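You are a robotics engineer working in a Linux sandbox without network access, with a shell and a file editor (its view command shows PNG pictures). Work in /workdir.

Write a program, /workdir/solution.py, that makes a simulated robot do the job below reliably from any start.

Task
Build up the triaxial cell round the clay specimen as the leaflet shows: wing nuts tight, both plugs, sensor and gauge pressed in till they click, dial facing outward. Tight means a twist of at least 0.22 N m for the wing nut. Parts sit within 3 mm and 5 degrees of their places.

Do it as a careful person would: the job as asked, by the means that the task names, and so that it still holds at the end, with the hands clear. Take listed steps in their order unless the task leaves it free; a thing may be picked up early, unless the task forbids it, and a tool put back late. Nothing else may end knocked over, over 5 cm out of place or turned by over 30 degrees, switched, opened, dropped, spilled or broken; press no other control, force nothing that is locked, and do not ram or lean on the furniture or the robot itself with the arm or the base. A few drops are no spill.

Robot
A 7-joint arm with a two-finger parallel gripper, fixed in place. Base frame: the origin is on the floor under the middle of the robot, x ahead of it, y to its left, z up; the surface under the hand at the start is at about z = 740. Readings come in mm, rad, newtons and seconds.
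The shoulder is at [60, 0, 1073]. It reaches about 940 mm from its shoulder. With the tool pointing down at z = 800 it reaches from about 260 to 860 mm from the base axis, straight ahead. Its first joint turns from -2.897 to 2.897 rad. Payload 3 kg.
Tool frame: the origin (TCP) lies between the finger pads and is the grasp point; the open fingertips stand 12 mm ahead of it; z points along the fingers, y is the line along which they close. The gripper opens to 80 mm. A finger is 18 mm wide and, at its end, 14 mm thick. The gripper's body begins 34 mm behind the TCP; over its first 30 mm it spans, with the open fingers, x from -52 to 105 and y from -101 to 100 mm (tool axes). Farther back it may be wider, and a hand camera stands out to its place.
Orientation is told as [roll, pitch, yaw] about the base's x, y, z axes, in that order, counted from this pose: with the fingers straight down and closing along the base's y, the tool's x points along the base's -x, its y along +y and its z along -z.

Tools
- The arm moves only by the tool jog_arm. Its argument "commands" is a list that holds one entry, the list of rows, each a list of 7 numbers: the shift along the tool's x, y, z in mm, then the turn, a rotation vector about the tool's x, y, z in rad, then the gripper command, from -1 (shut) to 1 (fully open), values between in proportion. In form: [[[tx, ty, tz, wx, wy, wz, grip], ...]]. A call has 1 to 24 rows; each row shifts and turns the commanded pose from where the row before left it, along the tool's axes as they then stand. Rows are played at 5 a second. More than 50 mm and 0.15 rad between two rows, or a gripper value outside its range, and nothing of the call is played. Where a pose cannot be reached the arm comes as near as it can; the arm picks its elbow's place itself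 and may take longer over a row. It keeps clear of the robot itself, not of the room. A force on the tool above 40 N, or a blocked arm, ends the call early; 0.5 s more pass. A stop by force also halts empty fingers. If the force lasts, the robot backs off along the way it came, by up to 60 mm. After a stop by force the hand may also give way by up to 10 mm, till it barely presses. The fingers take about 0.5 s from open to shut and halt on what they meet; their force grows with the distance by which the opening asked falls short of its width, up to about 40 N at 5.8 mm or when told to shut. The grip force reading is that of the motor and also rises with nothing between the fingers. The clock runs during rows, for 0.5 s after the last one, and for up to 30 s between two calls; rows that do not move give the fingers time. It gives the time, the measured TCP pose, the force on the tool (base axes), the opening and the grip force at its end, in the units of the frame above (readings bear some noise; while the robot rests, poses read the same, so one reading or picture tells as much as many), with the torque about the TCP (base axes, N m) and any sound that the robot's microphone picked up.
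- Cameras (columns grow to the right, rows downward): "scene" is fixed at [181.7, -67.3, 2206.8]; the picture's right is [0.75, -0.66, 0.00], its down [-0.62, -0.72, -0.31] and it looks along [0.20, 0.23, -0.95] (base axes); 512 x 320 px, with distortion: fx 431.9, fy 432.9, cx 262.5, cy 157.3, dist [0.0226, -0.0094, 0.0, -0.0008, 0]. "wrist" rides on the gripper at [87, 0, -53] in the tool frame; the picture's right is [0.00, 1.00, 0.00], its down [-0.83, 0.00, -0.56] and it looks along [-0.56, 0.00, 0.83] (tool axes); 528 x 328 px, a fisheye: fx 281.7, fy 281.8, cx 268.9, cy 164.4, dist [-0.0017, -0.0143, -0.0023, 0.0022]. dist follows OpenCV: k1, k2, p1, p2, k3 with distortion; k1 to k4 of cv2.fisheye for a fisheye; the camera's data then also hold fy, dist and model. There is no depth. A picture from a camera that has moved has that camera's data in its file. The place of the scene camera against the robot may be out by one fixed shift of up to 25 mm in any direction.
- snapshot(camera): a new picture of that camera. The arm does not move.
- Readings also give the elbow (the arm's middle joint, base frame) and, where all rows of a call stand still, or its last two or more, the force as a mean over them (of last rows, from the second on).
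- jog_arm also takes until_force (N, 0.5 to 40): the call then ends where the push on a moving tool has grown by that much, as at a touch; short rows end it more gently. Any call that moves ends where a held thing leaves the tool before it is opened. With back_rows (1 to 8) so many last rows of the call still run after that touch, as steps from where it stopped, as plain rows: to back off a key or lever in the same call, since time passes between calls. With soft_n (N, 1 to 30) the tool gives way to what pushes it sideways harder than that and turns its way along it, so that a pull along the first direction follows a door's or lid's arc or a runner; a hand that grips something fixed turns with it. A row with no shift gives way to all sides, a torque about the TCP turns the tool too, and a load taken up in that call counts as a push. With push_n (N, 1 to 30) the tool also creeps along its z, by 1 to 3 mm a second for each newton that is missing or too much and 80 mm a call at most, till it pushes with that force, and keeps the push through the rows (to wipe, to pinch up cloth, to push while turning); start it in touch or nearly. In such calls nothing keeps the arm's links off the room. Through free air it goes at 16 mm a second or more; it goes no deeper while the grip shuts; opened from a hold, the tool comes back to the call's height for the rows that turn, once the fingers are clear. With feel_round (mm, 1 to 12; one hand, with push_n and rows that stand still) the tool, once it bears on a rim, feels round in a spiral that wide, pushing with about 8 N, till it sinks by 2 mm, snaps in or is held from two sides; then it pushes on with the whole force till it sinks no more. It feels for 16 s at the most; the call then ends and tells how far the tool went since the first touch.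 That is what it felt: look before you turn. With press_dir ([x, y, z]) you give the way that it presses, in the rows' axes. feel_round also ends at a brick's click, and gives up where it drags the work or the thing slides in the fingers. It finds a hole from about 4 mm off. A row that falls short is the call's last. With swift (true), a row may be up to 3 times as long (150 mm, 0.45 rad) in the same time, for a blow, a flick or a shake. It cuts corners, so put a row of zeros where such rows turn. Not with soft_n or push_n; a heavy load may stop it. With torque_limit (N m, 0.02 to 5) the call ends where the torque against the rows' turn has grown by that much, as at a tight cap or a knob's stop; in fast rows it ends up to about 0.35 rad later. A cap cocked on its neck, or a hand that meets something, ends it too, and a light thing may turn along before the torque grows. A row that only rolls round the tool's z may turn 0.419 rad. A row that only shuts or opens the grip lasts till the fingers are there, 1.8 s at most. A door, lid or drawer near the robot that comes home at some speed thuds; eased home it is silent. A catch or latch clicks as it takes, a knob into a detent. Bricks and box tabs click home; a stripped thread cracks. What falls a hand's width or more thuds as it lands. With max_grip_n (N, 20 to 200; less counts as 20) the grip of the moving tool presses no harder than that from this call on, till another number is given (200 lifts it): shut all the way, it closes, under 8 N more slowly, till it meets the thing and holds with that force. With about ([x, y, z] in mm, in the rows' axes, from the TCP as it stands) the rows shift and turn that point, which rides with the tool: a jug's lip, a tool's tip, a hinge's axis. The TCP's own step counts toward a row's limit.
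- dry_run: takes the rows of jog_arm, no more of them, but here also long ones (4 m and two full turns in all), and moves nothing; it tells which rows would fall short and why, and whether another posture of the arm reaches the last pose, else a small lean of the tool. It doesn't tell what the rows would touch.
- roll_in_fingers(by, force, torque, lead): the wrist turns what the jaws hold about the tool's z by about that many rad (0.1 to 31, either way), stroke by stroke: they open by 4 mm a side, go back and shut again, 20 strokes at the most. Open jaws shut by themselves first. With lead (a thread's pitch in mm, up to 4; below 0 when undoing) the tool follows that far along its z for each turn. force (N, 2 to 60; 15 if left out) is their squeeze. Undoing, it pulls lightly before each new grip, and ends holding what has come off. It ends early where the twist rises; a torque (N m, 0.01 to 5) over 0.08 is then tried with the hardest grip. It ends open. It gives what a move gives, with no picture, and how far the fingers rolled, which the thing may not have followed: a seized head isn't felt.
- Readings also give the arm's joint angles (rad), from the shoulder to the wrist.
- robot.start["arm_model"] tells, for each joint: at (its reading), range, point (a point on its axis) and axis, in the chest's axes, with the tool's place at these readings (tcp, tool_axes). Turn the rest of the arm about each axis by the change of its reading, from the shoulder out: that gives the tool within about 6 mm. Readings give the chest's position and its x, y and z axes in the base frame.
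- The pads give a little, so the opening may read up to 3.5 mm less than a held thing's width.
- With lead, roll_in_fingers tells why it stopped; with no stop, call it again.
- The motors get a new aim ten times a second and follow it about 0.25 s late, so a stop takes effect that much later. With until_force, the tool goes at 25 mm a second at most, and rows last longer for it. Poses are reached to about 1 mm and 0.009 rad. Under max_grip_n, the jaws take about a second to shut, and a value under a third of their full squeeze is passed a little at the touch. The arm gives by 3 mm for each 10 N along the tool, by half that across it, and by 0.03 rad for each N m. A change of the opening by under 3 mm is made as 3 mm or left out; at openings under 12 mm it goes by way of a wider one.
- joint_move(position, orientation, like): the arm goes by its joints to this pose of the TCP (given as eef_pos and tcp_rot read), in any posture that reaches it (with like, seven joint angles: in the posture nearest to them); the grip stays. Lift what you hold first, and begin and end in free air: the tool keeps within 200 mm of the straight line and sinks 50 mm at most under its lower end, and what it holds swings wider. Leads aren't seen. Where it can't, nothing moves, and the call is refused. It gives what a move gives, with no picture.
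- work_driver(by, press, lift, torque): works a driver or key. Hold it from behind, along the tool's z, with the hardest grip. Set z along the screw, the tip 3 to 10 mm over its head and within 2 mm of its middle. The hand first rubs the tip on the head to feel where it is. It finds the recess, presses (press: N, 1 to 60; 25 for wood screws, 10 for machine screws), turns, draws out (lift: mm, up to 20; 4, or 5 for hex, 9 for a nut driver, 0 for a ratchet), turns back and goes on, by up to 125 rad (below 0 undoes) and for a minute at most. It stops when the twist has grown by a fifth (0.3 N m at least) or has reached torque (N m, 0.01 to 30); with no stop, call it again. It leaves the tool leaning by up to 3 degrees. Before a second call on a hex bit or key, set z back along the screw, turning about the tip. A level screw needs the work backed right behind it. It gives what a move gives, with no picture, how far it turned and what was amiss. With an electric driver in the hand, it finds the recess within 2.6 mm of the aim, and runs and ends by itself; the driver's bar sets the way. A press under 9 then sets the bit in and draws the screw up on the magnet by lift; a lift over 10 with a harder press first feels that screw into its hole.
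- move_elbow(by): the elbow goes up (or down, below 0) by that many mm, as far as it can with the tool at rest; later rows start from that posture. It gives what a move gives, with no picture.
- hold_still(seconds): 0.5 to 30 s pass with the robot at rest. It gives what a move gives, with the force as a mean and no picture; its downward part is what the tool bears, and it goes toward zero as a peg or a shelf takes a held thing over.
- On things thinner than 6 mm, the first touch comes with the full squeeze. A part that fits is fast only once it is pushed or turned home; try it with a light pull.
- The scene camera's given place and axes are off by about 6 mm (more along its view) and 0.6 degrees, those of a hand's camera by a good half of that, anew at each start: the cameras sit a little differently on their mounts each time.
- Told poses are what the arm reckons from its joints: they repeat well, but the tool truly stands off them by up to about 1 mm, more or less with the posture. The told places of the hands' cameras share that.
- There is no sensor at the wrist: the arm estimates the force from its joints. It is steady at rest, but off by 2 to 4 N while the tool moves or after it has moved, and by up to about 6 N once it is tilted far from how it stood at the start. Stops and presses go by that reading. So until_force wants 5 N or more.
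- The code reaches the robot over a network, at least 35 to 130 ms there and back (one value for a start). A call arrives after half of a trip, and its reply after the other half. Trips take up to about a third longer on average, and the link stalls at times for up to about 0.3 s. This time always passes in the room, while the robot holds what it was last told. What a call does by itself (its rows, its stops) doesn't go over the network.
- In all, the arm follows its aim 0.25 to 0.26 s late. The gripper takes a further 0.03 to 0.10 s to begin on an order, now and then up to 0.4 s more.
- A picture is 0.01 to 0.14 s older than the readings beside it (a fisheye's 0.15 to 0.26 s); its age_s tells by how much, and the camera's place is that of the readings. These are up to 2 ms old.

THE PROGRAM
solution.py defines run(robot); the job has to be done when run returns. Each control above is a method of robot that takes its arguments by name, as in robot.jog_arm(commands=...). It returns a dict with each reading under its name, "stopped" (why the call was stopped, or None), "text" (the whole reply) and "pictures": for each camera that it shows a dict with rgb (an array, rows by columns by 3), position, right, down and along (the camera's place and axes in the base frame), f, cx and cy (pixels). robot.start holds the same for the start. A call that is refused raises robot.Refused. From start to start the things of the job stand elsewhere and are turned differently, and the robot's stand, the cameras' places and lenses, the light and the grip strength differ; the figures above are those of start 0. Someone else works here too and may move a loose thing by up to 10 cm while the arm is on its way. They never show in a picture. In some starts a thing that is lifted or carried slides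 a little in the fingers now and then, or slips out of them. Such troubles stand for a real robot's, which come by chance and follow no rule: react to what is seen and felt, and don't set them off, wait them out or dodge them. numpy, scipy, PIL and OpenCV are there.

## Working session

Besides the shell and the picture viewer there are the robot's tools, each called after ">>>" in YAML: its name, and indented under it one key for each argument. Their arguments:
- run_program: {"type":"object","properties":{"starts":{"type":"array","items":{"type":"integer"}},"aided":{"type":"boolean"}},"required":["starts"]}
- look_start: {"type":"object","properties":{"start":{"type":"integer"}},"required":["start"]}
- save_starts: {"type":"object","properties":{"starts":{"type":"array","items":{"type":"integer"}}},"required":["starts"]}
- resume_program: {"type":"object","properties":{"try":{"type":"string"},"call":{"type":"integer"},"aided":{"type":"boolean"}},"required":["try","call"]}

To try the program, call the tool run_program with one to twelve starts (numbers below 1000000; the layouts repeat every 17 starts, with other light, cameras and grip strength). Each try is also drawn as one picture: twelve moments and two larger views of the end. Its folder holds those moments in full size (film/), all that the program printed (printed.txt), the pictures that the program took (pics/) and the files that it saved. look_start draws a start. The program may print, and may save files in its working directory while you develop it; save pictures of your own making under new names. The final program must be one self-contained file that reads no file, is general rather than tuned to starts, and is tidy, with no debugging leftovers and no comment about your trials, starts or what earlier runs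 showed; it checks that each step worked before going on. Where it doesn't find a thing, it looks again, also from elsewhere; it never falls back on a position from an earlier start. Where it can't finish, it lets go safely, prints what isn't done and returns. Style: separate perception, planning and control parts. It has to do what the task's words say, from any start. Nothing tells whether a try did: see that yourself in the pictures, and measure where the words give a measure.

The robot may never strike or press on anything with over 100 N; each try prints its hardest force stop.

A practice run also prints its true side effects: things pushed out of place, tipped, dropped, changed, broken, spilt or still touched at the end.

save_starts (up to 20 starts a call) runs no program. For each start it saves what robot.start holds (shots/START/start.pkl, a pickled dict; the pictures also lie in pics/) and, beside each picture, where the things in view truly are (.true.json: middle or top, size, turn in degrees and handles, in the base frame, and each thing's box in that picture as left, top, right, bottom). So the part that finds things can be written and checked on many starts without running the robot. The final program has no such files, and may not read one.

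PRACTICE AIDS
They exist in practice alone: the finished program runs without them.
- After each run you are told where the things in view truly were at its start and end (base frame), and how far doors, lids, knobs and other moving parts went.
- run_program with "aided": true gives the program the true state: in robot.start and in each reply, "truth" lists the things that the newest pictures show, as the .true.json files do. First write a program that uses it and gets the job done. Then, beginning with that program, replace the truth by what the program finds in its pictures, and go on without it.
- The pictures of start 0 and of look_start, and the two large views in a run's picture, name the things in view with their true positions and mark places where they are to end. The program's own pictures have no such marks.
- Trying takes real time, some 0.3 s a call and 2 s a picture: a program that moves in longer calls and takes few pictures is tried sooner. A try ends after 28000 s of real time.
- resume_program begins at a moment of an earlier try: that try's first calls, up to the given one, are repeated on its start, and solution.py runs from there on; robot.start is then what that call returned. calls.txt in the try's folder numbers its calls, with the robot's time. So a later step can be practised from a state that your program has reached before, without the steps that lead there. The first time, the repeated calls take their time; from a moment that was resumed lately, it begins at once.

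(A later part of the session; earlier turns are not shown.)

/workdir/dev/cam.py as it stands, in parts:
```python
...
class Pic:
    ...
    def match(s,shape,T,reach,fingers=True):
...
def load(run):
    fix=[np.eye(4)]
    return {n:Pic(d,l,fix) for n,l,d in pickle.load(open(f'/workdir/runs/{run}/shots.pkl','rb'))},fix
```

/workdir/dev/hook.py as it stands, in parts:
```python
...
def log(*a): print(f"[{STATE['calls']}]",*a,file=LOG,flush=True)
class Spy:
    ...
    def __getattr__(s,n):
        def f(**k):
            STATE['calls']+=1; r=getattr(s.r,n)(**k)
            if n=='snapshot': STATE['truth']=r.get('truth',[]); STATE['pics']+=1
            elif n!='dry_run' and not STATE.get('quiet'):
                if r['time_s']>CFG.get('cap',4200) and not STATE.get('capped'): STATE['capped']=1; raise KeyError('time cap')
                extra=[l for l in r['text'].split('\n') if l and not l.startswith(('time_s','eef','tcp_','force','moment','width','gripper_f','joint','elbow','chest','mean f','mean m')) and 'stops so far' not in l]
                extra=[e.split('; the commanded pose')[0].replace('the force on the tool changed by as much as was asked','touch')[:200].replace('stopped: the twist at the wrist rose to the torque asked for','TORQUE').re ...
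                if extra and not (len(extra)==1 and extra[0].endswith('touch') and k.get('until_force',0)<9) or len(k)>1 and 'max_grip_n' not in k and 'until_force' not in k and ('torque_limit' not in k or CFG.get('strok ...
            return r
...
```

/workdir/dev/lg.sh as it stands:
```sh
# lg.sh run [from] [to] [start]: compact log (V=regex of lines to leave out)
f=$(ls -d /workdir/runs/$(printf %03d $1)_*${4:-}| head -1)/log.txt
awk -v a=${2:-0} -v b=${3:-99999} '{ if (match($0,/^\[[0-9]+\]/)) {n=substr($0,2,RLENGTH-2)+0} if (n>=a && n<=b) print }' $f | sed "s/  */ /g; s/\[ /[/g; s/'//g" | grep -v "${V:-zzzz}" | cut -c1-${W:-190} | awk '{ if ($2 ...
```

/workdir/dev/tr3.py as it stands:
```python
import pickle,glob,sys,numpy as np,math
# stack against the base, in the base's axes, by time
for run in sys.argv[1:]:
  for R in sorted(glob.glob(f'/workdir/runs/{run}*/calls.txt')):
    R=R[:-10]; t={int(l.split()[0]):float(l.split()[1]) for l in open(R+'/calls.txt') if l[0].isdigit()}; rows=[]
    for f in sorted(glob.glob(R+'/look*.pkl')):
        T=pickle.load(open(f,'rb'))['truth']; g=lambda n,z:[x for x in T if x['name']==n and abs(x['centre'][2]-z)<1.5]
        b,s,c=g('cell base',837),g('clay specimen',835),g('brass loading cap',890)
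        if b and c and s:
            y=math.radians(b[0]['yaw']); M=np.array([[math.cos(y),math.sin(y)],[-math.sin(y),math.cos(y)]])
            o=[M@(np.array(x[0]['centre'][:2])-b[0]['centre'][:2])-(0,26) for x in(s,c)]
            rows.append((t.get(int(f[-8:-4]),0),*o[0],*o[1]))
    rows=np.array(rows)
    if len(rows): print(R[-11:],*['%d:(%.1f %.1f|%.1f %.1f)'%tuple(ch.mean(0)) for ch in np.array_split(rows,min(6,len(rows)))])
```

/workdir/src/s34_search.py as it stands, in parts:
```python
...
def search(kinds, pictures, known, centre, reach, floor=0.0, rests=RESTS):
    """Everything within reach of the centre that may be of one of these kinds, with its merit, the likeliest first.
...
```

>>> run_program:
  starts: [52,54,56,57,58,61,67]
  aided: true

```text
start 52: the program ran to its end; ended at 2879 s after 1810 calls; force stops 1, the hardest at 40 N; side effects: none; picture: runs/037_start52/film.png
truly, at the start (base frame, mm): cell base middle [585.0, 388.0, 837.0], turned -46.0 degrees; red sealing ring middle [256.0, 430.0, 759.0], turned -46.0 degrees; porous disc middle [141.0, 500.0, 760.0], turned -46.0 degrees; clay specimen middle [799.0, 8.0, 778.0], turned 127.0 degrees; porous disc middle [193.0, 549.0, 760.0], turned -46.0 degrees; brass loading cap middle [599.0, 140.0, 750.0], turned -41.0 degrees; clear cell wall middle [415.0, 505.0, 812.0], turned -53.0 degrees; blue cell head middle [446.0, 680.0, 763.0], turned -140.0 degrees; loading ram middle [834.0, -61.0, 778.0], turned -92.0 degrees; wing nut middle [554.0, 88.0, 749.0], turned 138.0 degrees; wing nut middle [899.0, -44.0, 749.0], turned 83.0 degrees; wing nut middle [703.0, -10.0, 749.0], turned -159.0 degrees; wing nut middle [521.0, 222.0, 749.0], turned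 -115.0 degrees; yellow vent plug middle [734.0, -57.0, 748.0], turned 26.0 degrees; blue pressure sensor middle [699.0, 291.0, 751.0], turned 81.0 degrees; pressure gauge middle [462.0, 234.0, 751.0], turned -177.0 degrees
truly, at the end (base frame, mm): cell base middle [585.0, 387.0, 837.0], turned -46.0 degrees; red sealing ring middle [604.0, 405.0, 764.0], turned 117.0 degrees; clay specimen middle [604.0, 405.0, 835.0], turned 173.0 degrees; clear cell wall middle [604.0, 404.0, 839.0], turned 97.0 degrees; blue cell head middle [604.0, 405.0, 929.0], turned -47.0 degrees; loading ram middle [604.0, 405.0, 947.0], turned -50.0 degrees; wing nut middle [606.0, 480.0, 936.0], turned -112.0 degrees; wing nut middle [602.0, 330.0, 936.0], turned -109.0 degrees; wing nut middle [679.0, 403.0, 936.0], turned 24.0 degrees; wing nut middle [529.0, 407.0, 936.0], turned -60.0 degrees; yellow vent plug middle [577.0, 380.0, 929.0], turned -121.0 degrees; blue pressure sensor middle [699.0, 291.0, 751.0], turned 81.0 degrees; pressure gauge middle [462.0, 234.0, 751.0], turned -177.0 degrees; red blanking plug middle [644.0, 66.0, 750.0], turned -165.0 degrees; ribbed parts board middle [218.0, 470.0, 748.0], turned -46.0 degrees
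1155 he part slipped out of the fingers; 1438 he part slipped out of the fingers; 1778 the red plug does not go in; e "solution.py", line 1232, in confirm
    trials += search([thing.kind], pictures, others, thing.middle, 20)
              ~~~~~~^^^^^^^^^^^^^^^^^^^^^^^^^^^^^^^^^^^^^^^^^^^^^^^^^^
  File "solution.py", line 1122, in search
    plan = Plan(pictures, known, window, floor + level, cell)
  File "solution.py", line 1029, in __init__
    self.tints, self.paints = pictures[0].camera.tints(means[..., 2:5], means[..., 5]), {}
                              ~~~~~~~~^^^
IndexError: list index out of range

undone ['red plug'] calls 1810 pics 186 cpu 404 mb 1224 t 2879.2

start 54: the program ran to its end; ended at 698 s after 527 calls; force stops 0; side effects: none; picture: runs/037_start54/film.png
truly, at the start (base frame, mm): cell base middle [524.0, 482.0, 837.0], turned -44.0 degrees; red sealing ring middle [300.0, 516.0, 759.0], turned -32.0 degrees; porous disc middle [171.0, 555.0, 760.0], turned -32.0 degrees; clay specimen middle [862.0, 226.0, 778.0], turned -120.0 degrees; porous disc middle [210.0, 616.0, 760.0], turned -32.0 degrees; brass loading cap middle [804.0, 275.0, 750.0], turned -85.0 degrees; steel ball middle [569.0, 82.0, 747.0], turned -145.0 degrees; clear cell wall middle [425.0, 668.0, 812.0], turned 14.0 degrees; blue cell head middle [246.0, 832.0, 763.0], turned -106.0 degrees; loading ram middle [391.0, 388.0, 778.0], turned -5.0 degrees; wing nut middle [426.0, 332.0, 749.0], turned -93.0 degrees; wing nut middle [524.0, 183.0, 749.0], turned 29.0 degrees; wing nut middle [742.0, 72.0, 749.0], turned -49.0 degrees; wing nut middle [513.0, 271.0, 749.0], turned -130.0 degrees; yellow vent plug middle [695.0, 19.0, 748.0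], turned 137.0 degrees; blue pressure sensor middle [619.0, 117.0, 751.0], turned -132.0 degrees
truly, at the end (base frame, mm): cell base middle [524.0, 482.0, 837.0], turned -44.0 degrees; red sealing ring middle [541.0, 501.0, 765.0], turned -2.0 degrees; porous disc middle [542.0, 502.0, 793.0], turned -16.0 degrees; clay specimen middle [542.0, 502.0, 835.0], turned 135.0 degrees; porous disc middle [192.0, 611.0, 767.0], turned -105.0 degrees; brass loading cap middle [804.0, 275.0, 750.0], turned -85.0 degrees; clear cell wall middle [425.0, 668.0, 812.0], turned 14.0 degrees; blue cell head middle [246.0, 832.0, 763.0], turned -106.0 degrees; loading ram middle [391.0, 388.0, 778.0], turned -5.0 degrees; wing nut middle [426.0, 332.0, 749.0], turned -93.0 degrees; wing nut middle [524.0, 183.0, 749.0], turned 29.0 degrees; wing nut middle [742.0, 72.0, 749.0], turned -49.0 degrees; wing nut middle [513.0, 271.0, 749.0], turned -130.0 degrees; yellow vent plug middle [695.0, 19.0, 748.0], turned 137.0 degrees; blue pressure sensor middle [619.0, 117.0, 751.0], turned -132.0 degrees; pressure gauge middle [672.0, 401.0, 751.0], turned -157.0 degrees
188 oes not come to rest at its height; 236 the fingers did not get the disc; seek disc; 525 the upper disc could not be fitted; Trouble('the upper disc could not be fitted')
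undone ['upper disc'] calls 527 pics 108 cpu 194 mb 1194 t 697.7

start 56: the program ran to its end; ended at 2915 s after 1887 calls; force stops 1, the hardest at 40 N; side effects: none; picture: runs/037_start56/film.png
truly, at the start (base frame, mm): cell base middle [564.0, 379.0, 837.0], turned -47.0 degrees; red sealing ring middle [294.0, 409.0, 759.0], turned -41.0 degrees; porous disc middle [173.0, 468.0, 760.0], turned -41.0 degrees; clay specimen middle [718.0, -42.0, 778.0], turned 5.0 degrees; porous disc middle [220.0, 522.0, 760.0], turned -41.0 degrees; brass loading cap middle [897.0, 126.0, 750.0], turned -97.0 degrees; steel ball middle [459.0, 166.0, 747.0], turned 160.0 degrees; clear cell wall middle [469.0, 611.0, 812.0], turned -132.0 degrees; blue cell head middle [250.0, 699.0, 763.0], turned 162.0 degrees; loading ram middle [731.0, 316.0, 778.0], turned -88.0 degrees; wing nut middle [797.0, -78.0, 749.0], turned -64.0 degrees; wing nut middle [389.0, 276.0, 749.0], turned 43.0 degrees; wing nut middle [442.0, 244.0, 749.0], turned 4.0 degrees; wing nut middle [896.0, -26.0, 749.0], turned -100.0 degrees; yellow vent plug middle [658.0, 164.0, 748.0], turned 22.0 degrees; blue pressure sensor middle [673.0, -88.0, 751.0], turned -149.0 degrees
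truly, at the end (base frame, mm): cell base middle [564.0, 379.0, 837.0], turned -47.0 degrees; red sealing ring middle [583.0, 396.0, 764.0], turned -57.0 degrees; clear cell wall middle [583.0, 397.0, 839.0], turned -149.0 degrees; blue cell head middle [582.0, 397.0, 929.0], turned -47.0 degrees; loading ram middle [583.0, 397.0, 947.0], turned 67.0 degrees; wing nut middle [508.0, 399.0, 936.0], turned 109.0 degrees; wing nut middle [580.0, 321.0, 936.0], turned 66.0 degrees; wing nut middle [658.0, 393.0, 936.0], turned 46.0 degrees; wing nut middle [586.0, 471.0, 936.0], turned -75.0 degrees; yellow vent plug middle [555.0, 372.0, 929.0], turned -88.0 degrees; blue pressure sensor middle [460.0, 358.0, 798.0], turned -136.0 degrees; pressure gauge middle [498.0, 317.0, 806.0], turned -47.0 degrees; red blanking plug middle [535.0, 277.0, 785.0], turned -69.0 degrees; ribbed parts board middle [252.0, 446.0, 748.0], turned -41.0 degrees; ball holder middle [670.0, 111.0, 748.0], turned -45.0 degrees
358 he part slipped out of the fingers; seek head; 426 the head is not where it was; seek head; 536 oes not come to rest at its height; 590 he part slipped out of the fingers; seek nut; 1186 he part slipped out of the fingers; 1600 he part slipped out of the fingers; seek ram; 1778 there is no way there; seek sensor; undone [] calls 1887 pics 239 cpu 439 mb 1422 t 2915.3

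start 57: the program ran to its end; ended at 1266 s after 818 calls; force stops 1, the hardest at 57 N; side effects: none; picture: runs/037_start57/film.png
truly, at the start (base frame, mm): cell base middle [476.0, 348.0, 837.0], turned -36.0 degrees; red sealing ring middle [275.0, 462.0, 759.0], turned -46.0 degrees; porous disc middle [158.0, 530.0, 760.0], turned -46.0 degrees; clay specimen middle [655.0, -35.0, 778.0], turned 66.0 degrees; porous disc middle [209.0, 580.0, 760.0], turned -46.0 degrees; brass loading cap middle [493.0, 113.0, 750.0], turned 43.0 degrees; steel ball middle [596.0, 97.0, 747.0], turned -91.0 degrees; clear cell wall middle [446.0, 595.0, 812.0], turned 98.0 degrees; blue cell head middle [301.0, 705.0, 763.0], turned -65.0 degrees; loading ram middle [608.0, 23.0, 778.0], turned 94.0 degrees; wing nut middle [726.0, -104.0, 749.0], turned -117.0 degrees; wing nut middle [839.0, -34.0, 749.0], turned 116.0 degrees; wing nut middle [788.0, -170.0, 749.0], turned -91.0 degrees; wing nut middle [669.0, 255.0, 749.0], turned -69.0 degrees; yellow vent plug middle [678.0, 66.0, 748.0], turned 105.0 degrees; blue pressure sensor middle [791.0, -116.0, 751.0], turned -130.0 degrees
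truly, at the end (base frame, mm): cell base middle [472.0, 352.0, 837.0], turned -35.0 degrees; red sealing ring middle [487.0, 374.0, 764.0], turned -95.0 degrees; clay specimen middle [487.0, 374.0, 835.0], turned 78.0 degrees; porous disc middle [487.0, 374.0, 793.0], turned -110.0 degrees; clear cell wall middle [487.0, 374.0, 839.0], turned 79.0 degrees; blue cell head middle [487.0, 374.0, 929.0], turned -35.0 degrees; loading ram middle [608.0, 23.0, 778.0], turned 94.0 degrees; wing nut middle [413.0, 361.0, 943.0], turned 1.0 degrees; wing nut middle [561.0, 386.0, 937.0], turned 39.0 degrees; wing nut middle [725.0, -188.0, 749.0], turned -172.0 degrees; wing nut middle [396.0, 434.0, 752.0], turned 36.0 degrees; yellow vent plug middle [678.0, 66.0, 748.0], turned 105.0 degrees; blue pressure sensor middle [791.0, -116.0, 751.0], turned -130.0 degrees; pressure gauge middle [583.0, -66.0, 751.0], turned -94.0 degrees; red blanking plug middle [834.0, 154.0, 750.0], turned 159.0 degrees; ribbed parts board middle [236.0, 501.0, 748.0], turned -46.0 degrees
351 he part slipped out of the fingers; seek head; 519 oes not come to rest at its height; 522 he part slipped out of the fingers; 674 he part slipped out of the fingers; 808 he part slipped out of the fingers; seek nut; 816 the arm did not arrive; Trouble('the arm did not arrive')
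undone ['wing nut 2'] calls 818 pics 124 cpu 335 mb 1478 t 1265.6

start 58: the program did not end by itself; ended at 994 s after 583 calls; force stops 2, the hardest at 40 N; side effects: none; picture: runs/037_start58/film.png
truly, at the start (base frame, mm): cell base middle [404.0, 307.0, 837.0], turned 149.0 degrees; red sealing ring middle [184.0, 473.0, 759.0], turned -44.0 degrees; porous disc middle [66.0, 538.0, 760.0], turned -44.0 degrees; clay specimen middle [696.0, -93.0, 778.0], turned 138.0 degrees; porous disc middle [116.0, 590.0, 760.0], turned -44.0 degrees; brass loading cap middle [573.0, 383.0, 750.0], turned 159.0 degrees; clear cell wall middle [347.0, 559.0, 812.0], turned -70.0 degrees; blue cell head middle [403.0, 738.0, 763.0], turned 125.0 degrees; loading ram middle [644.0, 459.0, 778.0], turned -43.0 degrees; wing nut middle [695.0, 311.0, 749.0], turned -136.0 degrees; wing nut middle [516.0, 75.0, 749.0], turned 42.0 degrees; wing nut middle [634.0, 68.0, 749.0], turned 45.0 degrees; wing nut middle [587.0, 32.0, 749.0], turned 120.0 degrees; yellow vent plug middle [860.0, 42.0, 748.0], turned -131.0 degrees; blue pressure sensor middle [838.0, 89.0, 751.0], turned -139.0 degrees; pressure gauge middle [723.0, 16.0, 751.0], turned -90.0 degrees
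truly, at the end (base frame, mm): cell base middle [403.0, 307.0, 837.0], turned 149.0 degrees; red sealing ring middle [389.0, 285.0, 764.0], turned -150.0 degrees; clay specimen middle [389.0, 285.0, 835.0], turned -70.0 degrees; porous disc middle [389.0, 285.0, 793.0], turned 15.0 degrees; clear cell wall middle [390.0, 284.0, 839.0], turned 66.0 degrees; blue cell head middle [389.0, 285.0, 929.0], turned 149.0 degrees; loading ram middle [644.0, 459.0, 778.0], turned -43.0 degrees; wing nut middle [317.0, 267.0, 937.0], turned 54.0 degrees; wing nut middle [516.0, 75.0, 749.0], turned 42.0 degrees; wing nut middle [634.0, 68.0, 749.0], turned 45.0 degrees; wing nut middle [587.0, 32.0, 749.0], turned 120.0 degrees; yellow vent plug middle [860.0, 42.0, 748.0], turned -131.0 degrees; blue pressure sensor middle [838.0, 89.0, 751.0], turned -139.0 degrees; pressure gauge middle [723.0, 16.0, 751.0], turned -90.0 degrees; red blanking plug middle [545.0, 138.0, 750.0], turned -143.0 degrees; ball holder middle [571.0, 129.0, 748.0], turned -50.0 degrees
539  the way of the fingers at the nut;

start 61: the program ran to its end; ended at 3141 s after 2160 calls; force stops 0; side effects: none; picture: runs/037_start61/film.png
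truly, at the start (base frame, mm): cell base middle [605.0, -55.0, 837.0], turned -96.0 degrees; red sealing ring middle [482.0, 247.0, 759.0], turned -88.0 degrees; porous disc middle [442.0, 376.0, 760.0], turned -88.0 degrees; clay specimen middle [620.0, -541.0, 778.0], turned 5.0 degrees; porous disc middle [514.0, 378.0, 760.0], turned -88.0 degrees; brass loading cap middle [479.0, 106.0, 750.0], turned -71.0 degrees; steel ball middle [488.0, -456.0, 747.0], turned 175.0 degrees; clear cell wall middle [637.0, 173.0, 812.0], turned 3.0 degrees; blue cell head middle [674.0, 365.0, 763.0], turned -52.0 degrees; loading ram middle [715.0, -487.0, 778.0], turned 8.0 degrees; wing nut middle [412.0, 18.0, 749.0], turned -44.0 degrees; wing nut middle [446.0, -528.0, 749.0], turned 103.0 degrees; wing nut middle [424.0, -72.0, 749.0], turned -17.0 degrees; wing nut middle [409.0, -441.0, 749.0], turned 10.0 degrees; yellow vent plug middle [571.0, -493.0, 748.0], turned -24.0 degrees; blue pressure sensor middle [360.0, -297.0, 751.0], turned 115.0 degrees
truly, at the end (base frame, mm): cell base middle [605.0, -55.0, 837.0], turned -96.0 degrees; red sealing ring middle [631.0, -57.0, 764.0], turned -124.0 degrees; clear cell wall middle [630.0, -58.0, 839.0], turned 38.0 degrees; blue cell head middle [631.0, -58.0, 929.0], turned -96.0 degrees; wing nut middle [584.0, 1.0, 936.0], turned 71.0 degrees; blue pressure sensor middle [364.0, -296.0, 751.0], turned 25.0 degrees; pressure gauge middle [693.0, -287.0, 751.0], turned 162.0 degrees; leaflet middle [909.0, -261.0, 873.0], turned -91.0 degrees; drilled parts block middle [592.0, -345.0, 752.0], turned -90.0 degrees; ball holder middle [502.0, -295.0, 748.0], turned -90.0 degrees
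533 the fingers did not get the nut; seek nut; 879 the fingers did not get the nut; seek nut; 958 the fingers did not get the nut; seek nut; 1146 he part slipped out of the fingers; 1178 he part slipped out of the fingers; seek red plug; 1765 the red plug is not where it was; seek red plug; 1964 the red plug is not where it was; seek red plug; 2158 the red plug is nowhere to be seen; Trouble('the red plug is nowhere to be seen')
undone ['red plug'] calls 2160 pics 296 cpu 435 mb 1680 t 3140.7

start 67: the program did not end by itself; ended at 536 s after 413 calls; force stops 0; side effects: none; picture: runs/037_start67/film.png
truly, at the start (base frame, mm): cell base middle [460.0, -106.0, 837.0], turned -90.0 degrees; red sealing ring middle [440.0, 81.0, 759.0], turned -102.0 degrees; porous disc middle [433.0, 216.0, 760.0], turned -102.0 degrees; clay specimen middle [420.0, -421.0, 778.0], turned 178.0 degrees; porous disc middle [503.0, 201.0, 760.0], turned -102.0 degrees; brass loading cap middle [670.0, -312.0, 750.0], turned 134.0 degrees; steel ball middle [614.0, -131.0, 747.0], turned 66.0 degrees; clear cell wall middle [671.0, 19.0, 812.0], turned -78.0 degrees; blue cell head middle [656.0, 381.0, 763.0], turned 154.0 degrees; loading ram middle [362.0, -382.0, 778.0], turned 145.0 degrees; wing nut middle [466.0, -251.0, 749.0], turned -97.0 degrees; wing nut middle [366.0, -503.0, 749.0], turned 165.0 degrees; wing nut middle [434.0, -570.0, 749.0], turned 146.0 degrees; wing nut middle [405.0, -251.0, 749.0], turned -56.0 degrees; yellow vent plug middle [407.0, -329.0, 748.0], turned -166.0 degrees; blue pressure sensor middle [512.0, -485.0, 751.0], turned -111.0 degrees
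truly, at the end (base frame, mm): cell base middle [460.0, -106.0, 837.0], turned -90.0 degrees; red sealing ring middle [486.0, -106.0, 765.0], turned 152.0 degrees; clay specimen middle [487.0, -105.0, 835.0], turned -134.0 degrees; porous disc middle [484.0, 237.0, 751.0], turned -107.0 degrees; brass loading cap middle [670.0, -312.0, 750.0], turned 134.0 degrees; steel ball middle [614.0, -131.0, 747.0], turned 66.0 degrees; clear cell wall middle [729.0, 80.0, 812.0], turned -76.0 degrees; blue cell head middle [656.0, 381.0, 763.0], turned 154.0 degrees; loading ram middle [362.0, -382.0, 778.0], turned 145.0 degrees; wing nut middle [466.0, -251.0, 749.0], turned -97.0 degrees; wing nut middle [366.0, -503.0, 749.0], turned 165.0 degrees; wing nut middle [434.0, -570.0, 749.0], turned 146.0 degrees; wing nut middle [405.0, -251.0, 749.0], turned -56.0 degrees; yellow vent plug middle [407.0, -329.0, 748.0], turned -166.0 degrees; blue pressure sensor middle [512.0, -485.0, 751.0], turned -111.0 degrees; pressure gauge middle [705.0, -229.0, 751.0], turned -107.0 degrees
249 oes not come to rest at its height; 304 the fingers did not get the disc; seek disc;
```

```bash
cd /workdir; grep -h "PROBE\|play\|TURNED\|CHECKP" runs/037_start56/log.txt | cut -c1-330 | sed 's/  */ /g' | tail -n +9; grep -h "time_s" runs/037_start56/log.txt | head -1 | cut -c1-500
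```

```text
[478] CHECKPOINT cell head t 676.0 cpu 187
[685] play 6.4
[707] TURNED 27.65 of 27.6 foot 184.9
[711] play 1.0
[712] CHECKPOINT wing nut 1 t 1085.0 cpu 277
[790] play 7.7
[816] TURNED 34.18 of 34.2 foot 184.9
[820] play 0.7
[821] CHECKPOINT wing nut 2 t 1275.2 cpu 293
[882] play 6.5
[904] TURNED 28.15 of 28.1 foot 184.9
[908] play 0.6
[909] CHECKPOINT wing nut 3 t 1423.9 cpu 296
[1071] play 7.8
[1097] TURNED 34.68 of 34.7 foot 184.9
[1101] play 0.7
[1102] CHECKPOINT wing nut 4 t 1781.8 cpu 376
[1166] PROBE 0.15 rest 0.16 0.12 back -0.01 fwd -0.05 -0.117:0.00 -0.091:-0.01 -0.064:0.05 -0.037:0.06 -0.018:0.06 0.014:0.03 0.036:0.02 0.059:0.24 0.082:0.26 0.11:0.29 0.132:0.31 0.159:0.32 0.185:0.33 0.211:0.34 0.237:0.37 0.264:0.41
[1167] TURNED 4.84 of 12.6 foot 184.0
[1269] PROBE -0.1 rest -0.09 -0.1 back 0.0 fwd -0.03 -0.116:0.02 -0.09:0.01 -0.064:-0.02 -0.038:-0.02 -0.01:-0.08 0.015:-0.04 0.041:-0.02 0.067:-0.08 0.093:-0.05 0.116:-0.07 0.147:-0.13 0.168:-0.05 0.193:-0.01 0.226:-0.09 0.246:-0.08 0.269:0.14 0.293:0.14 0.318:0.21 0.341:0.25 0.372:0.23 0.397:0.20 0.423:0.21
[1270] TURNED 2.99 of 12.6 foot 184.0
[1338] PROBE 0.05 rest -0.1 -0.1 back -0.08 fwd -0.08 -0.117:0.02 -0.093:0.05 -0.066:0.00 -0.04:0.04 -0.015:0.00 0.012:0.09 0.038:0.11 0.064:0.16 0.086:0.30 0.11:0.36 0.134:0.37 0.159:0.35 0.185:0.34 0.211:0.29 0.237:0.35 0.263:0.40 0.29:0.39 0.314:0.38 0.34:0.40 0.364:0.39 0.389:0.41
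[1339] TURNED 3.07 of 12.6 foot 184.1
[1361] PROBE 0.96 rest 0.98 1.0 back -0.05 fwd 0.06
[1362] TURNED 0.01 of 12.6 foot 184.0
[1406] PROBE 0.22 rest 0.23 0.22 back -0.03 fwd 0.01 -0.123:0.04 -0.093:0.07 -0.069:0.05 -0.042:0.03 -0.016:-0.05 0.01:-0.06 0.008:0.91
[1407] TURNED 1.38 of 12.6 foot 184.4
[1429] PROBE 0.21 rest 0.0 0.0 back 0.04 fwd -0.02
[1430] TURNED 0.07 of 12.6 foot 184.0
[1453] PROBE 0.23 rest 0.23 0.22 back 0.07 fwd 0.08
[1454] TURNED 0.03 of 12.6 foot 184.1
[1486] PROBE 0.44 rest 0.97 0.94 back 0.04 fwd 0.08 -0.112:0.00 -0.088:0.02 -0.057:0.04 -0.031:0.04 -0.007:0.02 -0.01:0.88
[1487] TURNED 0.01 of 12.6 foot 184.0
[1508] PROBE 0.61 rest 1.04 1.08 back -0.01 fwd -0.04
[1509] TURNED -0.02 of 12.6 foot 184.4
[1510] CHECKPOINT tight t 2367.4 cpu 387
[1584] CHECKPOINT vent plug t 2478.0 cpu 400
[1653] CHECKPOINT loading ram t 2569.6 cpu 404
[1708] CHECKPOINT red plug t 2653.6 cpu 414
[1761] CHECKPOINT gauge t 2736.7 cpu 427
[1885] CHECKPOINT sensor t 2912.9 cpu 439
[1130] time_s: 1841.8|eef_pos: [658.1, 393.8, 939.7]|tcp_rot: [0.002, -0.002, 0.375]|force: [-0.7, -2.1, 1.5]|mean force: [-0.53, -2.14, 1.7]|moment: [0.03, 0.12, 0.12]|width: 22.7|gripper_force: 4.2|joint angles: [0.475, 0.653, 0.136, 1.468, -0.094, 1.025, 0.258]|elbow: [283.1, 128.1, 1275.0]|chest position: [-0.2, -0.1, 1072.9]|chest axes: [[1.0, 0.0, 0.0], [0.0, 1.0, 0.0], [0.0, 0.0, 1.0]]|stops so far: 1, the hardest at
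```

```bash
cd /workdir; V="confirm" W=200 N=60 bash dev/lg.sh 37 1103 1510 56 | sed 's/jog_ torque_limit=0.3//; s/stopped: the twist at the wrist rose to the torque asked for/T/' | grep -v PROBE | cut -c1-170; V="confirm" W=200 N=12 bash dev/lg.sh 37 685 707 56
```

```text
 | L-0.1 [0.1-0.1]
[1122]  [657.9 393.5 939.8] F [0.2, -1.8, 2.7] M 0.11 yaw 1.949 w 23.8 []
[1123]  [657.8 393.4 939.9] F [0.1, -2.5, 3.1] M -0.08 yaw 0.796 w 23.8 []
[1124]  [657.7 393.6 939.6] F [0.3, -0.3, 0.1] M -0.04 yaw -0.346 w 23.8 []
[1126]  [657.5 393.7 939.6] F [0.1, -2.7, 1.8] M 0.02 yaw 1.882 w 24.1 []
[1127]  [657.8 393.8 939.6] F [-1.0, -2.4, 1.9] M -0.02 yaw 0.731 w 24.4 []
[1128]  [658.1 393.8 939.7] F [-0.7, -2.2, 1.5] M 0.15 yaw 0.375 w 22.7 [stopped in row 9: the torque grew by the amount asked]
[1130] time_s: 1841.8|eef_pos: [658.1, 393.8, 939.7]|tcp_rot: [0.002, -0.002, 0.375]|force: [-0.7, -2.1, 1.5]|mean force: [-0.53, -2.14, 1.7]|moment: [0.03, 0.12, 0.12]|w
[1167] TURNED 4.84 of 12.6 foot 184.0 | L0.0 [0.10.4]
[1183]  [508.1 399. 940.4] F [-0.2, -2.8, 0.9] M 0.04 yaw 1.37 w 24.1 []
[1184]  [508. 399. 940.2] F [0.0, -2.4, 1.4] M 0.08 yaw 0.225 w 24.4 []
[1186]  [508.1 399. 940.5] F [1.5, -3.2, 1.9] M 0.25 yaw 2.593 w 21.8 [stopped in row 22: the held thing left the tool]
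[1186] TROUBLE turn_nut the part slipped out of the fingers
[1187] LOOK ROUND [508.3 398.5 936.6] | L-0.3 [-0.60.5]
[1215]  [585.6 471.3 940.1] F [0.0, -3.8, 1.3] M -0.02 yaw 1.384 w 24.4 []
[1216]  [585.5 471.3 939.9] F [-0.8, -0.8, 1.7] M 0.04 yaw 0.234 w 24.4 []
[1218]  [585.7 471. 939.6] F [-0.4, -0.9, 0.9] M -0.17 yaw 2.465 w 23.8 []
[1219]  [585.8 471. 939.5] F [0.3, -2.4, 2.1] M -0.1 yaw 1.662 w 24.1 [stopped in row 19: the torque grew by the amount asked]
[1221] time_s: 1986.9|eef_pos: [585.8, 471.0, 939.5]|tcp_rot: [0.002, -0.003, 1.653]|force: [0.2, -2.4, 2.5]|mean force: [0.25, -2.42, 2.46]|moment: [0.05, 0.04, -0.1]|wi
[1270] TURNED 2.99 of 12.6 foot 184.0 | L-0.8 [-0.40.3]
[1286]  [580.4 321.9 940.3] F [0.8, -1.2, 1.6] M 0.0 yaw 0.443 w 24.4 []
[1288]  [580.6 321.6 940.2] F [0.1, -2.1, 1.9] M -0.14 yaw 2.674 w 24.4 []
[1289]  [580.1 321.5 940.2] F [0.5, -3.2, 1.7] M -0.08 yaw 1.526 w 23.8 []
[1290]  [580.2 321.6 939.8] F [-0.6, -1.4, 3.2] M 0.05 yaw 0.883 w 22.1 [stopped in row 16: the torque grew by the amount asked]
[1292] time_s: 2085.2|eef_pos: [580.2, 321.6, 939.8]|tcp_rot: [0.002, -0.002, 0.873]|force: [-0.1, -1.1, 2.8]|mean force: [-0.17, -1.14, 2.95]|moment: [-0.14, 0.14, -0.1]
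[1339] TURNED 3.07 of 12.6 foot 184.1 | L0.0 [0.10.1]
[1354]  [658.2 394. 939.9] F [-0.2, -2.3, 1.4] M 0.96 yaw 0.081 w 23.8 [stopped in row 19: the torque grew by the amount asked]
[1362] TURNED 0.01 of 12.6 foot 184.0 | L0.3 [0.3-0.1]
[1384]  [508.4 399. 940.3] F [-1.4, -3.6, 2.8] M 0.0 yaw 2.409 w 24.4 []
[1385]  [508.2 398.7 940.1] F [1.0, -3.2, 1.9] M 0.04 yaw 1.265 w 22.7 []
[1386]  [508. 398.6 940.2] F [1.5, -3.4, 1.9] M 0.22 yaw 1.162 w 23.5 [stopped in row 5: the torque grew by the amount asked]
[1388] time_s: 2208.2|eef_pos: [508.0, 398.6, 940.2]|tcp_rot: [-0.002, 0.0, 1.162]|force: [1.5, -3.3, 1.9]|mean force: [1.5, -3.37, 1.91]|moment: [0.2, 0.23, 0.22]|width:
[1407] TURNED 1.38 of 12.6 foot 184.4 | L0.2 [0.2-0.2]
[1422]  [585.6 471.2 939.8] F [-0.4, -1.1, 3.6] M 0.21 yaw 1.124 w 22.1 [stopped in row 20: the torque grew by the amount asked]
[1430] TURNED 0.07 of 12.6 foot 184.0 | L-0.1 [0.1-0.1]
[1446]  [580.2 321.7 940. ] F [1.0, -2.3, 3.2] M 0.23 yaw 0.435 w 22.4 [stopped in row 20: the torque grew by the amount asked]
[1454] TURNED 0.03 of 12.6 foot 184.1 | L0.0 [0.0.]
[1468]  [658.1 393.7 940.3] F [0.8, -2.6, 3.0] M 0.44 yaw 0.051 w 24.4 [stopped in row 19: the torque grew by the amount asked]
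[1487] TURNED 0.01 of 12.6 foot 184.0 | L0.3 [-0.10.8]
[1501]  [507.6 400. 940.8] F [2.0, -1.8, 1.7] M 0.61 yaw 1.124 w 24.4 [stopped in row 19: the torque grew by the amount asked]
[1509] TURNED -0.02 of 12.6 foot 184.4
[1510] CHECKPOINT tight t 2367.4 cpu 387
[1510] PICK vent plug [655.2 166.5 748. ] cost 31 tilt 0 0 -> set None w 16.0 True 27.0

[685] play 6.4 | L0.3 [-0.30.3]
[688] jog_ torque_limit=0.3 [659.1 392.6 940.1] F [0.0, -3.3, 1.0] M -0.02 yaw -0.248 w 24.1 []
[690] jog_ torque_limit=0.3 [659. 392.3 939.6] F [0.4, -2.9, 1.3] M -0.03 yaw -0.218 w 24.1 []
[692] jog_ torque_limit=0.3 [659.3 392.3 939.8] F [-1.0, -1.9, 1.8] M 0.01 yaw -0.216 w 24.4 []
[694] jog_ torque_limit=0.3 [658.5 392. 940.4] F [-2.1, -2.2, 2.7] M -0.13 yaw -0.206 w 24.4 []
[696] jog_ torque_limit=0.3 [659.2 392.6 939.9] F [0.1, -1.1, 1.0] M -0.06 yaw -0.208 w 24.1 []
[698] jog_ torque_limit=0.3 [658.8 392.5 940.1] F [-0.7, -2.4, 0.0] M 0.03 yaw -0.206 w 24.4 []
[700] jog_ torque_limit=0.3 [658.6 392.1 939.8] F [-0.1, -1.1, -0.2] M 0.04 yaw -0.208 w 24.1 []
[702] jog_ torque_limit=0.3 [659.3 392.3 940. ] F [-0.8, -2.2, 0.5] M 0.01 yaw -0.21 w 24.1 []
[704] jog_ torque_limit=0.3 [659.5 392.3 939.8] F [-0.7, -2.3, 1.3] M -0.01 yaw -0.213 w 24.4 []
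[706] jog_ torque_limit=0.3 [658.6 392.8 939.5] F [0.1, -2.2, 2.2] M 0.1 yaw 2.3 w 17.9 []
```

```bash
cd /workdir; for s in 52 61; do grep -h "PROBE\|play\|TURNED" runs/037_start$s/log.txt | cut -c1-300 | sed 's/  */ /g; s/ 0\./ ./g; s/:0\./:./g' | awk '{if($2=="PROBE")printf "\n%s",$0; else printf " | %s %s",$2,$3}'; echo; done
```

```text
 | play 6.2 | TURNED 26.64 | play .9 | play 7.5
[717] PROBE .18 rest .19 .18 back .21 fwd .14 -0.129:.00 -0.103:.02 -0.074:.00 -0.047:-0.07 -0.023:-0.08 .003:-0.09 .026:-0.06 .052:-0.10 .077:-0.03 .11:-0.03 .13:-0.07 .157:-0.06 .181:.04 .209:.01 .235:-0.11 .263:-0.16 .289:-0.10 .315:-0.09 .337:-0.14 .368:.06 .394:-0.14  | TURNED 15.79 | play 4.0 | TURNED 15.58 | play 1.0 | play 6.3 | TURNED 27.14 | play 1.1 | play 7.5 | TURNED 33.18 | play .7
[1059] PROBE .02 rest .03 .04 back .11 fwd .18 -0.124:-0.05 -0.099:-0.13 -0.07:.00 -0.044:-0.05 -0.017:-0.07 .008:-0.12 .033:-0.22 .053:.18 .077:.17 .101:.15 .136:-0.08 .157:.20 .18:.24 .205:.25 .232:.29 .257:.32 .279:.29 .306:.31 .33:.36 .358:.41 | TURNED 5.96
[1085] PROBE .18 rest .19 .19 back .22 fwd .28 | TURNED 1.56
[1238] PROBE .23 rest .16 .14 back .08 fwd .12 -0.121:-0.03 -0.098:-0.02 -0.066:-0.07 -0.04:-0.02 -0.017:.06 .009:.09 .033:-0.03 .059:-0.05 .09:.02 .117:.04 .145:.07 .169:-0.20 .195:.11 .221:.08 .241:-0.02 .272:.04 .302:-0.12 .322:.09 .349:.07 .375:-0.12 .399:-0.01 .4 | TURNED 4.03
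[1262] PROBE 1.27 rest 1.14 1.18 back -0.02 fwd .01 | TURNED .0
[1333] PROBE .21 rest .21 .2 back .01 fwd .05 -0.119:.09 -0.089:-0.05 -0.064:.07 -0.039:-0.01 -0.013:-0.05 .014:.04 .036:-0.07 .062:.03 .094:-0.05 .116:.05 .143:.11 .167:.09 .194:-0.08 .22:.11 .246:.22 .272:.03 .298:.11 .32:.47 | TURNED 3.79
[1362] PROBE .14 rest .11 .11 back .0 fwd .03 | TURNED .13
[1385] PROBE .21 rest .21 .23 back .07 fwd .08 | TURNED .29
[1419] PROBE 1.27 rest 1.23 1.19 back .09 fwd .1 -0.105:.14 -0.081:-0.16 -0.054:-0.02 -0.032:-0.02 -0.002:-0.03 -0.009:1.10 | TURNED .01
[1521] PROBE .55 rest .0 -0.01 back .18 fwd .03 -0.111:.04 -0.085:.15 -0.061:.06 -0.03:-0.02 -0.004:.13 .021:.18 .047:.03 .072:-0.15 .098:.00 .127:.04 .154:.04 .178:.08 .204:.04 .229:.14 .257:.11 .283:.16 .309:.15 .334:.06 .356:.01 .382:.10 .408:-0.01 .412:.93 | TURNED -0.02
[1587] PROBE .57 rest -0.03 -0.04 back .0 fwd .13 -0.102:-0.05 -0.076:-0.06 -0.05:-0.15 -0.024:-0.11 .003:-0.14 .028:-0.07 .055:-0.08 .077:-0.01 .107:-0.03 .13:-0.04 .156:-0.33 .178:-0.13 .211:-0.05 .235:-0.18 .259:-0.05 .283:-0.13 .315:-0.13 .339:-0.17 .339:.93 | TURNED -0.04
[1611] PROBE 1.16 rest 1.2 1.2 back .07 fwd .01 | TURNED .0
[1634] PROBE .57 rest 1.16 1.17 back .13 fwd .06 | TURNED -0.0
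 | play 6.5 | TURNED 28.15 | play 1.1 | play 7.7
[683] PROBE -0.13 rest -0.12 -0.12 back .07 fwd -0.02 -0.117:-0.02 -0.092:.09 -0.066:.11 -0.04:.05 -0.014:.10 .009:.12 .04:.10 .066:.14 .089:.09 .115:.07 .14:-0.08 .166:.00 .196:.00 .222:.05 .247:.05 .273:-0.02 .295:-0.02 .327:.04 .352:.08 .376:.11 .402:.09 .424:. | TURNED 29.57 | play 1.9 | TURNED 5.03 | play .8 | play 6.5 | TURNED 28.15 | play .7 | play 7.7 | TURNED 34.18 | play .9
[1123] PROBE .02 rest .02 .02 back -0.04 fwd .05 -0.125:-0.09 -0.102:-0.04 -0.071:-0.07 -0.045:-0.09 -0.022:-0.16 -0.0:-0.18 .03:-0.16 .055:-0.17 .084:-0.12 .11:-0.09 .135:-0.15 .161:-0.14 .185:-0.02 .211:-0.06 .238:.01 .266:-0.02 .292:.01 .316:-0.03 .342:-0.03 .368:-0.03 .393:- | TURNED .37
[1258] PROBE .08 rest .09 .08 back -0.12 fwd -0.15 -0.123:.00 -0.094:.07 -0.069:.11 -0.043:.12 -0.021:.04 .006:.13 .035:.11 .058:.10 .086:.19 .109:.17 .135:.14 .164:.18 .191:.17 .215:.16 .238:.19 .264:.18 .292:.16 .318:.07 .344:.10 .369:.07 .399:.07 .423:.14 | TURNED .59
[1285] PROBE .21 rest .2 .19 back .04 fwd -0.06 | TURNED 2.3
[1314] PROBE .48 rest .05 .05 back -0.06 fwd -0.05 | TURNED .01
[1382] PROBE .12 rest .1 .09 back -0.11 fwd -0.18 -0.117:.09 -0.086:.09 -0.065:.11 -0.039:.11 -0.014:.03 .016:.08 .045:.08 .066:.04 .092:.06 .117:.09 .143:.16 .172:.05 .199:.09 .223:.07 .249:.05 .27:.11 .303:.13 .326:.09 .352:.08 .363:.47 | TURNED .39
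[1412] PROBE .1 rest .08 .08 back -0.21 fwd -0.17 | TURNED 2.5
[1484] PROBE .03 rest .03 .03 back -0.13 fwd -0.04 -0.12:-0.03 -0.094:.01 -0.071:-0.02 -0.045:.00 -0.012:.00 .011:-0.05 .037:.02 .061:-0.06 .086:-0.08 .117:.01 .14:.04 .168:-0.14 .192:-0.07 .218:-0.06 .246:-0.16 .269:-0.19 .293:-0.05 .316:.08 .342:.15 .365:.21 .391:.30 0 | TURNED .07
[1523] PROBE 1.1 rest 1.05 .95 back -0.06 fwd -0.06 -0.106:-0.03 -0.08:-0.08 -0.049:-0.10 -0.024:-0.09 .001:-0.04 -0.005:.84 | TURNED -0.05
[1548] PROBE .54 rest -0.04 -0.04 back -0.01 fwd -0.02 | TURNED -0.01
[1605] PROBE .07 rest .03 .02 back -0.14 fwd -0.13 -0.123:.13 -0.101:.16 -0.068:.16 -0.048:.13 -0.022:.14 .009:.02 .032:.09 .058:.13 .084:.17 .11:.18 .137:.02 .165:.04 .189:.05 .215:.20 .238:.49 | TURNED .02
```

```bash
cd /workdir; cat > dev/nuty.py <<'E'
import pickle,glob,sys,numpy as np,re,math
R=glob.glob(f'/workdir/runs/{int(sys.argv[1]):03d}_start{sys.argv[2]}')[0]; a,b=int(sys.argv[3]),int(sys.argv[4])
ev=[];last={}
for f in sorted(glob.glob(R+'/look*.pkl')):
    c=int(f[-8:-4])
    if a<=c<=b:
        for x in pickle.load(open(f,'rb'))['truth']:
            if x['name'] in('wing nut','cell base') and x['centre'][2]>830:
                k=(x['name'][0],round(x['centre'][0]/25),round(x['centre'][1]/25)); v=(x['yaw'],x['centre'][2])
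                if last.get(k)!=v: ev.append((c,f"   true {k[0]}@{x['centre'][0]:.0f},{x['centre'][1]:.0f} yaw {x['yaw']:.0f} z {x['centre'][2]:.0f}"))
                last[k]=v
for l in open(R+'/log.txt'):
    m=re.match(r'\[(\d+)\]',l)
    if m and a<=int(m[1])<=b:
        s=re.search(r'\[ *([\d.]+) +([-\d.]+) .*M (\S+) yaw (\S+) w (\S+) (.*)',l)
        if s and 'stopped' in l: ev.append((int(m[1]),f"stop @{s[1][:3]},{s[2][:4]} M {s[3]} yaw {math.degrees(float(s[4])):.0f} w {s[5]} {s[6][13:32]}"))
        if 'PROBE' in l: ev.append((int(m[1]),'probe '+' '.join(l.split()[2:5])+' .. '+l.split()[-1]))
for c,s in sorted(ev): print(c,s)
E
python3 dev/nuty.py 37 52 1000 1700; sed -n 1490,1494p runs/037_start52/calls.txt | cut -c1-250
```

```text
1000    true c@585,387 yaw -46 z 837
1000    true w@529,407 yaw -86 z 937
1000    true w@602,330 yaw -163 z 937
1000    true w@606,480 yaw -178 z 937
1000    true w@679,403 yaw 29 z 937
1013 stop @678,403. M 0.02 yaw 4 w 25.2 row 9: the torque g
1059 probe 0.02 rest 0.03 .. 0.358:0.41
1066    true w@679,403 yaw 26 z 936
1078 stop @529,407. M 0.18 yaw 141 w 25.2 row 9: the torque g
1085 probe 0.18 rest 0.19 .. 0.28
1092    true w@529,407 yaw -179 z 937
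1092    true w@679,403 yaw 27 z 936
1106 stop @605,480. M 0.3 yaw 99 w 21.6 row 8: the torque g
1161    true w@606,480 yaw -70 z 936
1238 probe 0.23 rest 0.16 .. 0.426:0.08
1245    true w@602,330 yaw -64 z 936
1255 stop @678,403. M 1.27 yaw 163 w 23.5 row 19: the torque 
1262 probe 1.27 rest 1.14 .. 0.01
1270    true w@679,403 yaw 26 z 936
1291 stop @528,407. M 0.21 yaw 96 w 25.2 row 12: the torque 
1333 probe 0.21 rest 0.21 .. 0.32:0.47
1340    true w@529,407 yaw -59 z 936
1355 stop @605,479. M 0.14 yaw 58 w 24.4 row 21: the torque 
1362 probe 0.14 rest 0.11 .. 0.03
1369    true w@606,480 yaw -86 z 936
1378 stop @601,331. M 0.21 yaw 54 w 22.1 row 24: the torque 
1385 probe 0.21 rest 0.21 .. 0.08
1392    true w@602,330 yaw -86 z 936
1401 stop @678,404. M 1.27 yaw -19 w 24.1 row 20: the torque 
1419 probe 1.27 rest 1.23 .. -0.009:1.10
1426    true w@679,403 yaw 25 z 936
1435 stop @528,407. M 0.58 yaw 75 w 24.6 row 19: the torque 
1444    true w@529,407 yaw -60 z 936
1521 probe 0.55 rest 0.0 .. 0.412:0.93
1528    true w@606,480 yaw -112 z 936
1543 stop @602,331. M 0.57 yaw 49 w 20.4 row 19: the torque 
1587 probe 0.57 rest -0.03 .. 0.339:0.93
1594    true w@602,330 yaw -109 z 936
1604 stop @678,403. M 1.16 yaw 161 w 23.8 row 19: the torque 
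1611 probe 1.16 rest 1.2 .. 0.01
1618    true w@679,403 yaw 24 z 936
1627 stop @528,408. M 0.57 yaw 76 w 24.4 row 19: the torque 
1634 probe 0.57 rest 1.16 .. 0.06
1490 2456.3 s jog_arm
1491 2457.5 s hold_still
1492 2458.5 s jog_arm
1493 2459.7 s hold_still
1494 2460.7 s jog_arm
```

```bash
cd /workdir; python3 dev/tr3.py 037; grep -h "heard" runs/037*/log.txt | grep -o "heard[^']*" | sort | uniq -c; grep -h "sits" runs/037*/log.txt | awk '{$1="";$2="";printf "%s;",$0}'; echo; V="confirm\|  *jog_ torque" N=60 W=150 bash dev/lg.sh 37 160 330 54
```

```text
037_start52 538:(0.3 0.2|0.3 0.2) 871:(0.3 0.2|0.3 0.2) 1264:(0.3 0.2|0.0 -0.1) 1723:(0.3 0.2|0.4 -0.5) 2311:(0.3 0.2|0.4 -1.1) 2717:(0.3 0.2|0.3 -1.2)
037_start56 538:(0.5 0.9|-0.1 0.1) 834:(0.4 1.0|-0.2 0.2) 1329:(-0.2 0.5|-0.7 -0.4) 1869:(-0.2 0.2|-0.9 -0.6) 2459:(-0.2 0.2|-1.0 -0.4) 2772:(-0.9 0.4|-1.8 -0.1)
037_start57 428:(-0.3 1.0|-0.8 0.6) 555:(0.0 1.2|-0.8 0.6) 654:(0.0 1.2|-0.8 0.6) 810:(0.0 1.2|-0.8 0.6) 983:(0.0 1.2|-0.8 0.6) 1169:(0.1 1.1|-0.7 0.5)
037_start58 451:(0.7 0.1|0.7 0.1) 533:(0.7 0.1|0.7 0.1) 629:(0.7 0.1|0.7 0.1) 714:(0.7 0.1|0.7 0.1) 852:(0.7 0.1|0.7 0.1) 951:(0.7 0.1|0.7 0.1)
037_start61 709:(0.3 0.2|0.4 -0.8) 1407:(0.3 0.2|0.4 -0.8) 2123:(0.3 0.2|0.3 -0.3) 2741:(-0.4 0.1|-0.4 0.1) 2919:(-0.4 -0.2|-0.4 -0.2) 3068:(0.3 -0.8|0.3 -0.8)
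      6 heard: snap
      3 heard: thud
  [-0.4 0.1];  [ 0.3 -0.2];  [0.2 0. ];  [-0.1 -0. ];  [-0.2 0.9];  [0.8 0.9];  [-0.6 -0.7];  [0.7 0.2];  [0.5 0.3];  [0.1 0.2];  [-0. 0.9];  [0.1 0.5];  [ 0.3 -0.7];  [0.2 0.2];  [-0.2 0. ];  [ 0.6 -0.7];  [-0. 0.4];  [ 0.1 -0.1];  [-0.9 -1.4];  [-0.4 0.1];  [-1.1 0.1];  [-0.6 0.2];  [ 0.5 -0.3];  [-0.3 0.6];  [ 0.4 -0.2];

[162] jog_ until_force=12.0 [540.7 502.5 786.3] F [0.7, -0.7, 2.0] w 80.0 [stopped in row 13: touch] | L0.1 [0.0.5]
[163] CHECKPOINT sealing ring t 246.3 cpu 134
[163] PICK disc [208.8 616.2 760.5] cost 12 tilt 0 0 -> set base w 38.0 True 49.0 | L-0.3 [-0.30.2]
[178] picked True 36.3
[182] in hand disc SLID 0.42 [-10.4 -0. 11.2] 13.7 nominal TB [-0.1 -0.8 -0.3] t1 y-16 fit TB [-5.8 -6.6 10.7] t1 y-16
[185] in hand disc TB [-7.2 -7.6 8.3] t14 y-17 | L45.6 [0.70.2]
[188] TROUBLE place the disc does not come to rest at its height
[188] PUT BACK
[193] in hand disc TB [-8.8 -5.1 8.3] t14 y-33
[196] in hand disc TB [-8.1 -5.1 8.6] t14 y-33 | L-4.0 [-0.40.
[202] LOOK ROUND [540.7 502. 790. ]
[215] PICK disc [208.9 616.6 760.5] cost 26 tilt 8 8 -> set None w 38.0 True 49.0
[221] picked False 80.0
[221] PICK disc [196.3 612.2 760.5] cost 26 tilt 8 8 -> set None w 38.0 True 49.0 | L-0.3 [0.7-0.
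[236] TROUBLE pick the fingers did not get the disc
[237] PICK disc [170.3 555.3 760.5] cost 12 tilt 0 0 -> set base w 38.0 True 49.0
[243] picked False 80.0
[243] PICK disc [180.6 551.5 760.5] cost 12 tilt 0 0 -> set base w 38.0 True 49.0 | L0.4 [-0.10.5]
[257] picked True 36.3
[261] in hand disc TB [0.9 -0.4 0.6] t2 y-16
[264] in hand disc TB [1.1 0.4 0.5] t2 y-16 | L0.2 [-0.21.
[271] sits [-0.2 0.9]
[271] CHECKPOINT lower disc t 391.5 cpu 146
[271] PICK specimen [862.4 227.5 777.9] cost 27 tilt 16 16 -> set None w 38.0 True 49.0 | L0.0 [0.10.3]
[286] picked True 37.7
[291] in hand specimen TB [0.6 0. -0.3] t0 y59
[294] in hand specimen TB [0.9 0. 0.3] t0 y59 | L0.3 [-0.0.3]
[298] PICK specimen [705. 150. 777.9] cost 12 tilt 0 0 -> set base w 38.0 True 49.0 | L0.3 [-0.3-0.5]
[313] picked True 37.7
[317] in hand specimen TB [0.4 -0.4 -0.4] t0 y134
[320] in hand specimen TB [0.2 -0.2 -0.1] t0 y134 | L0.2 [0.40.3]
[326] sits [0.8 0.9]
[326] CHECKPOINT specimen t 473.4 cpu 151
[326] SEEK disc
```

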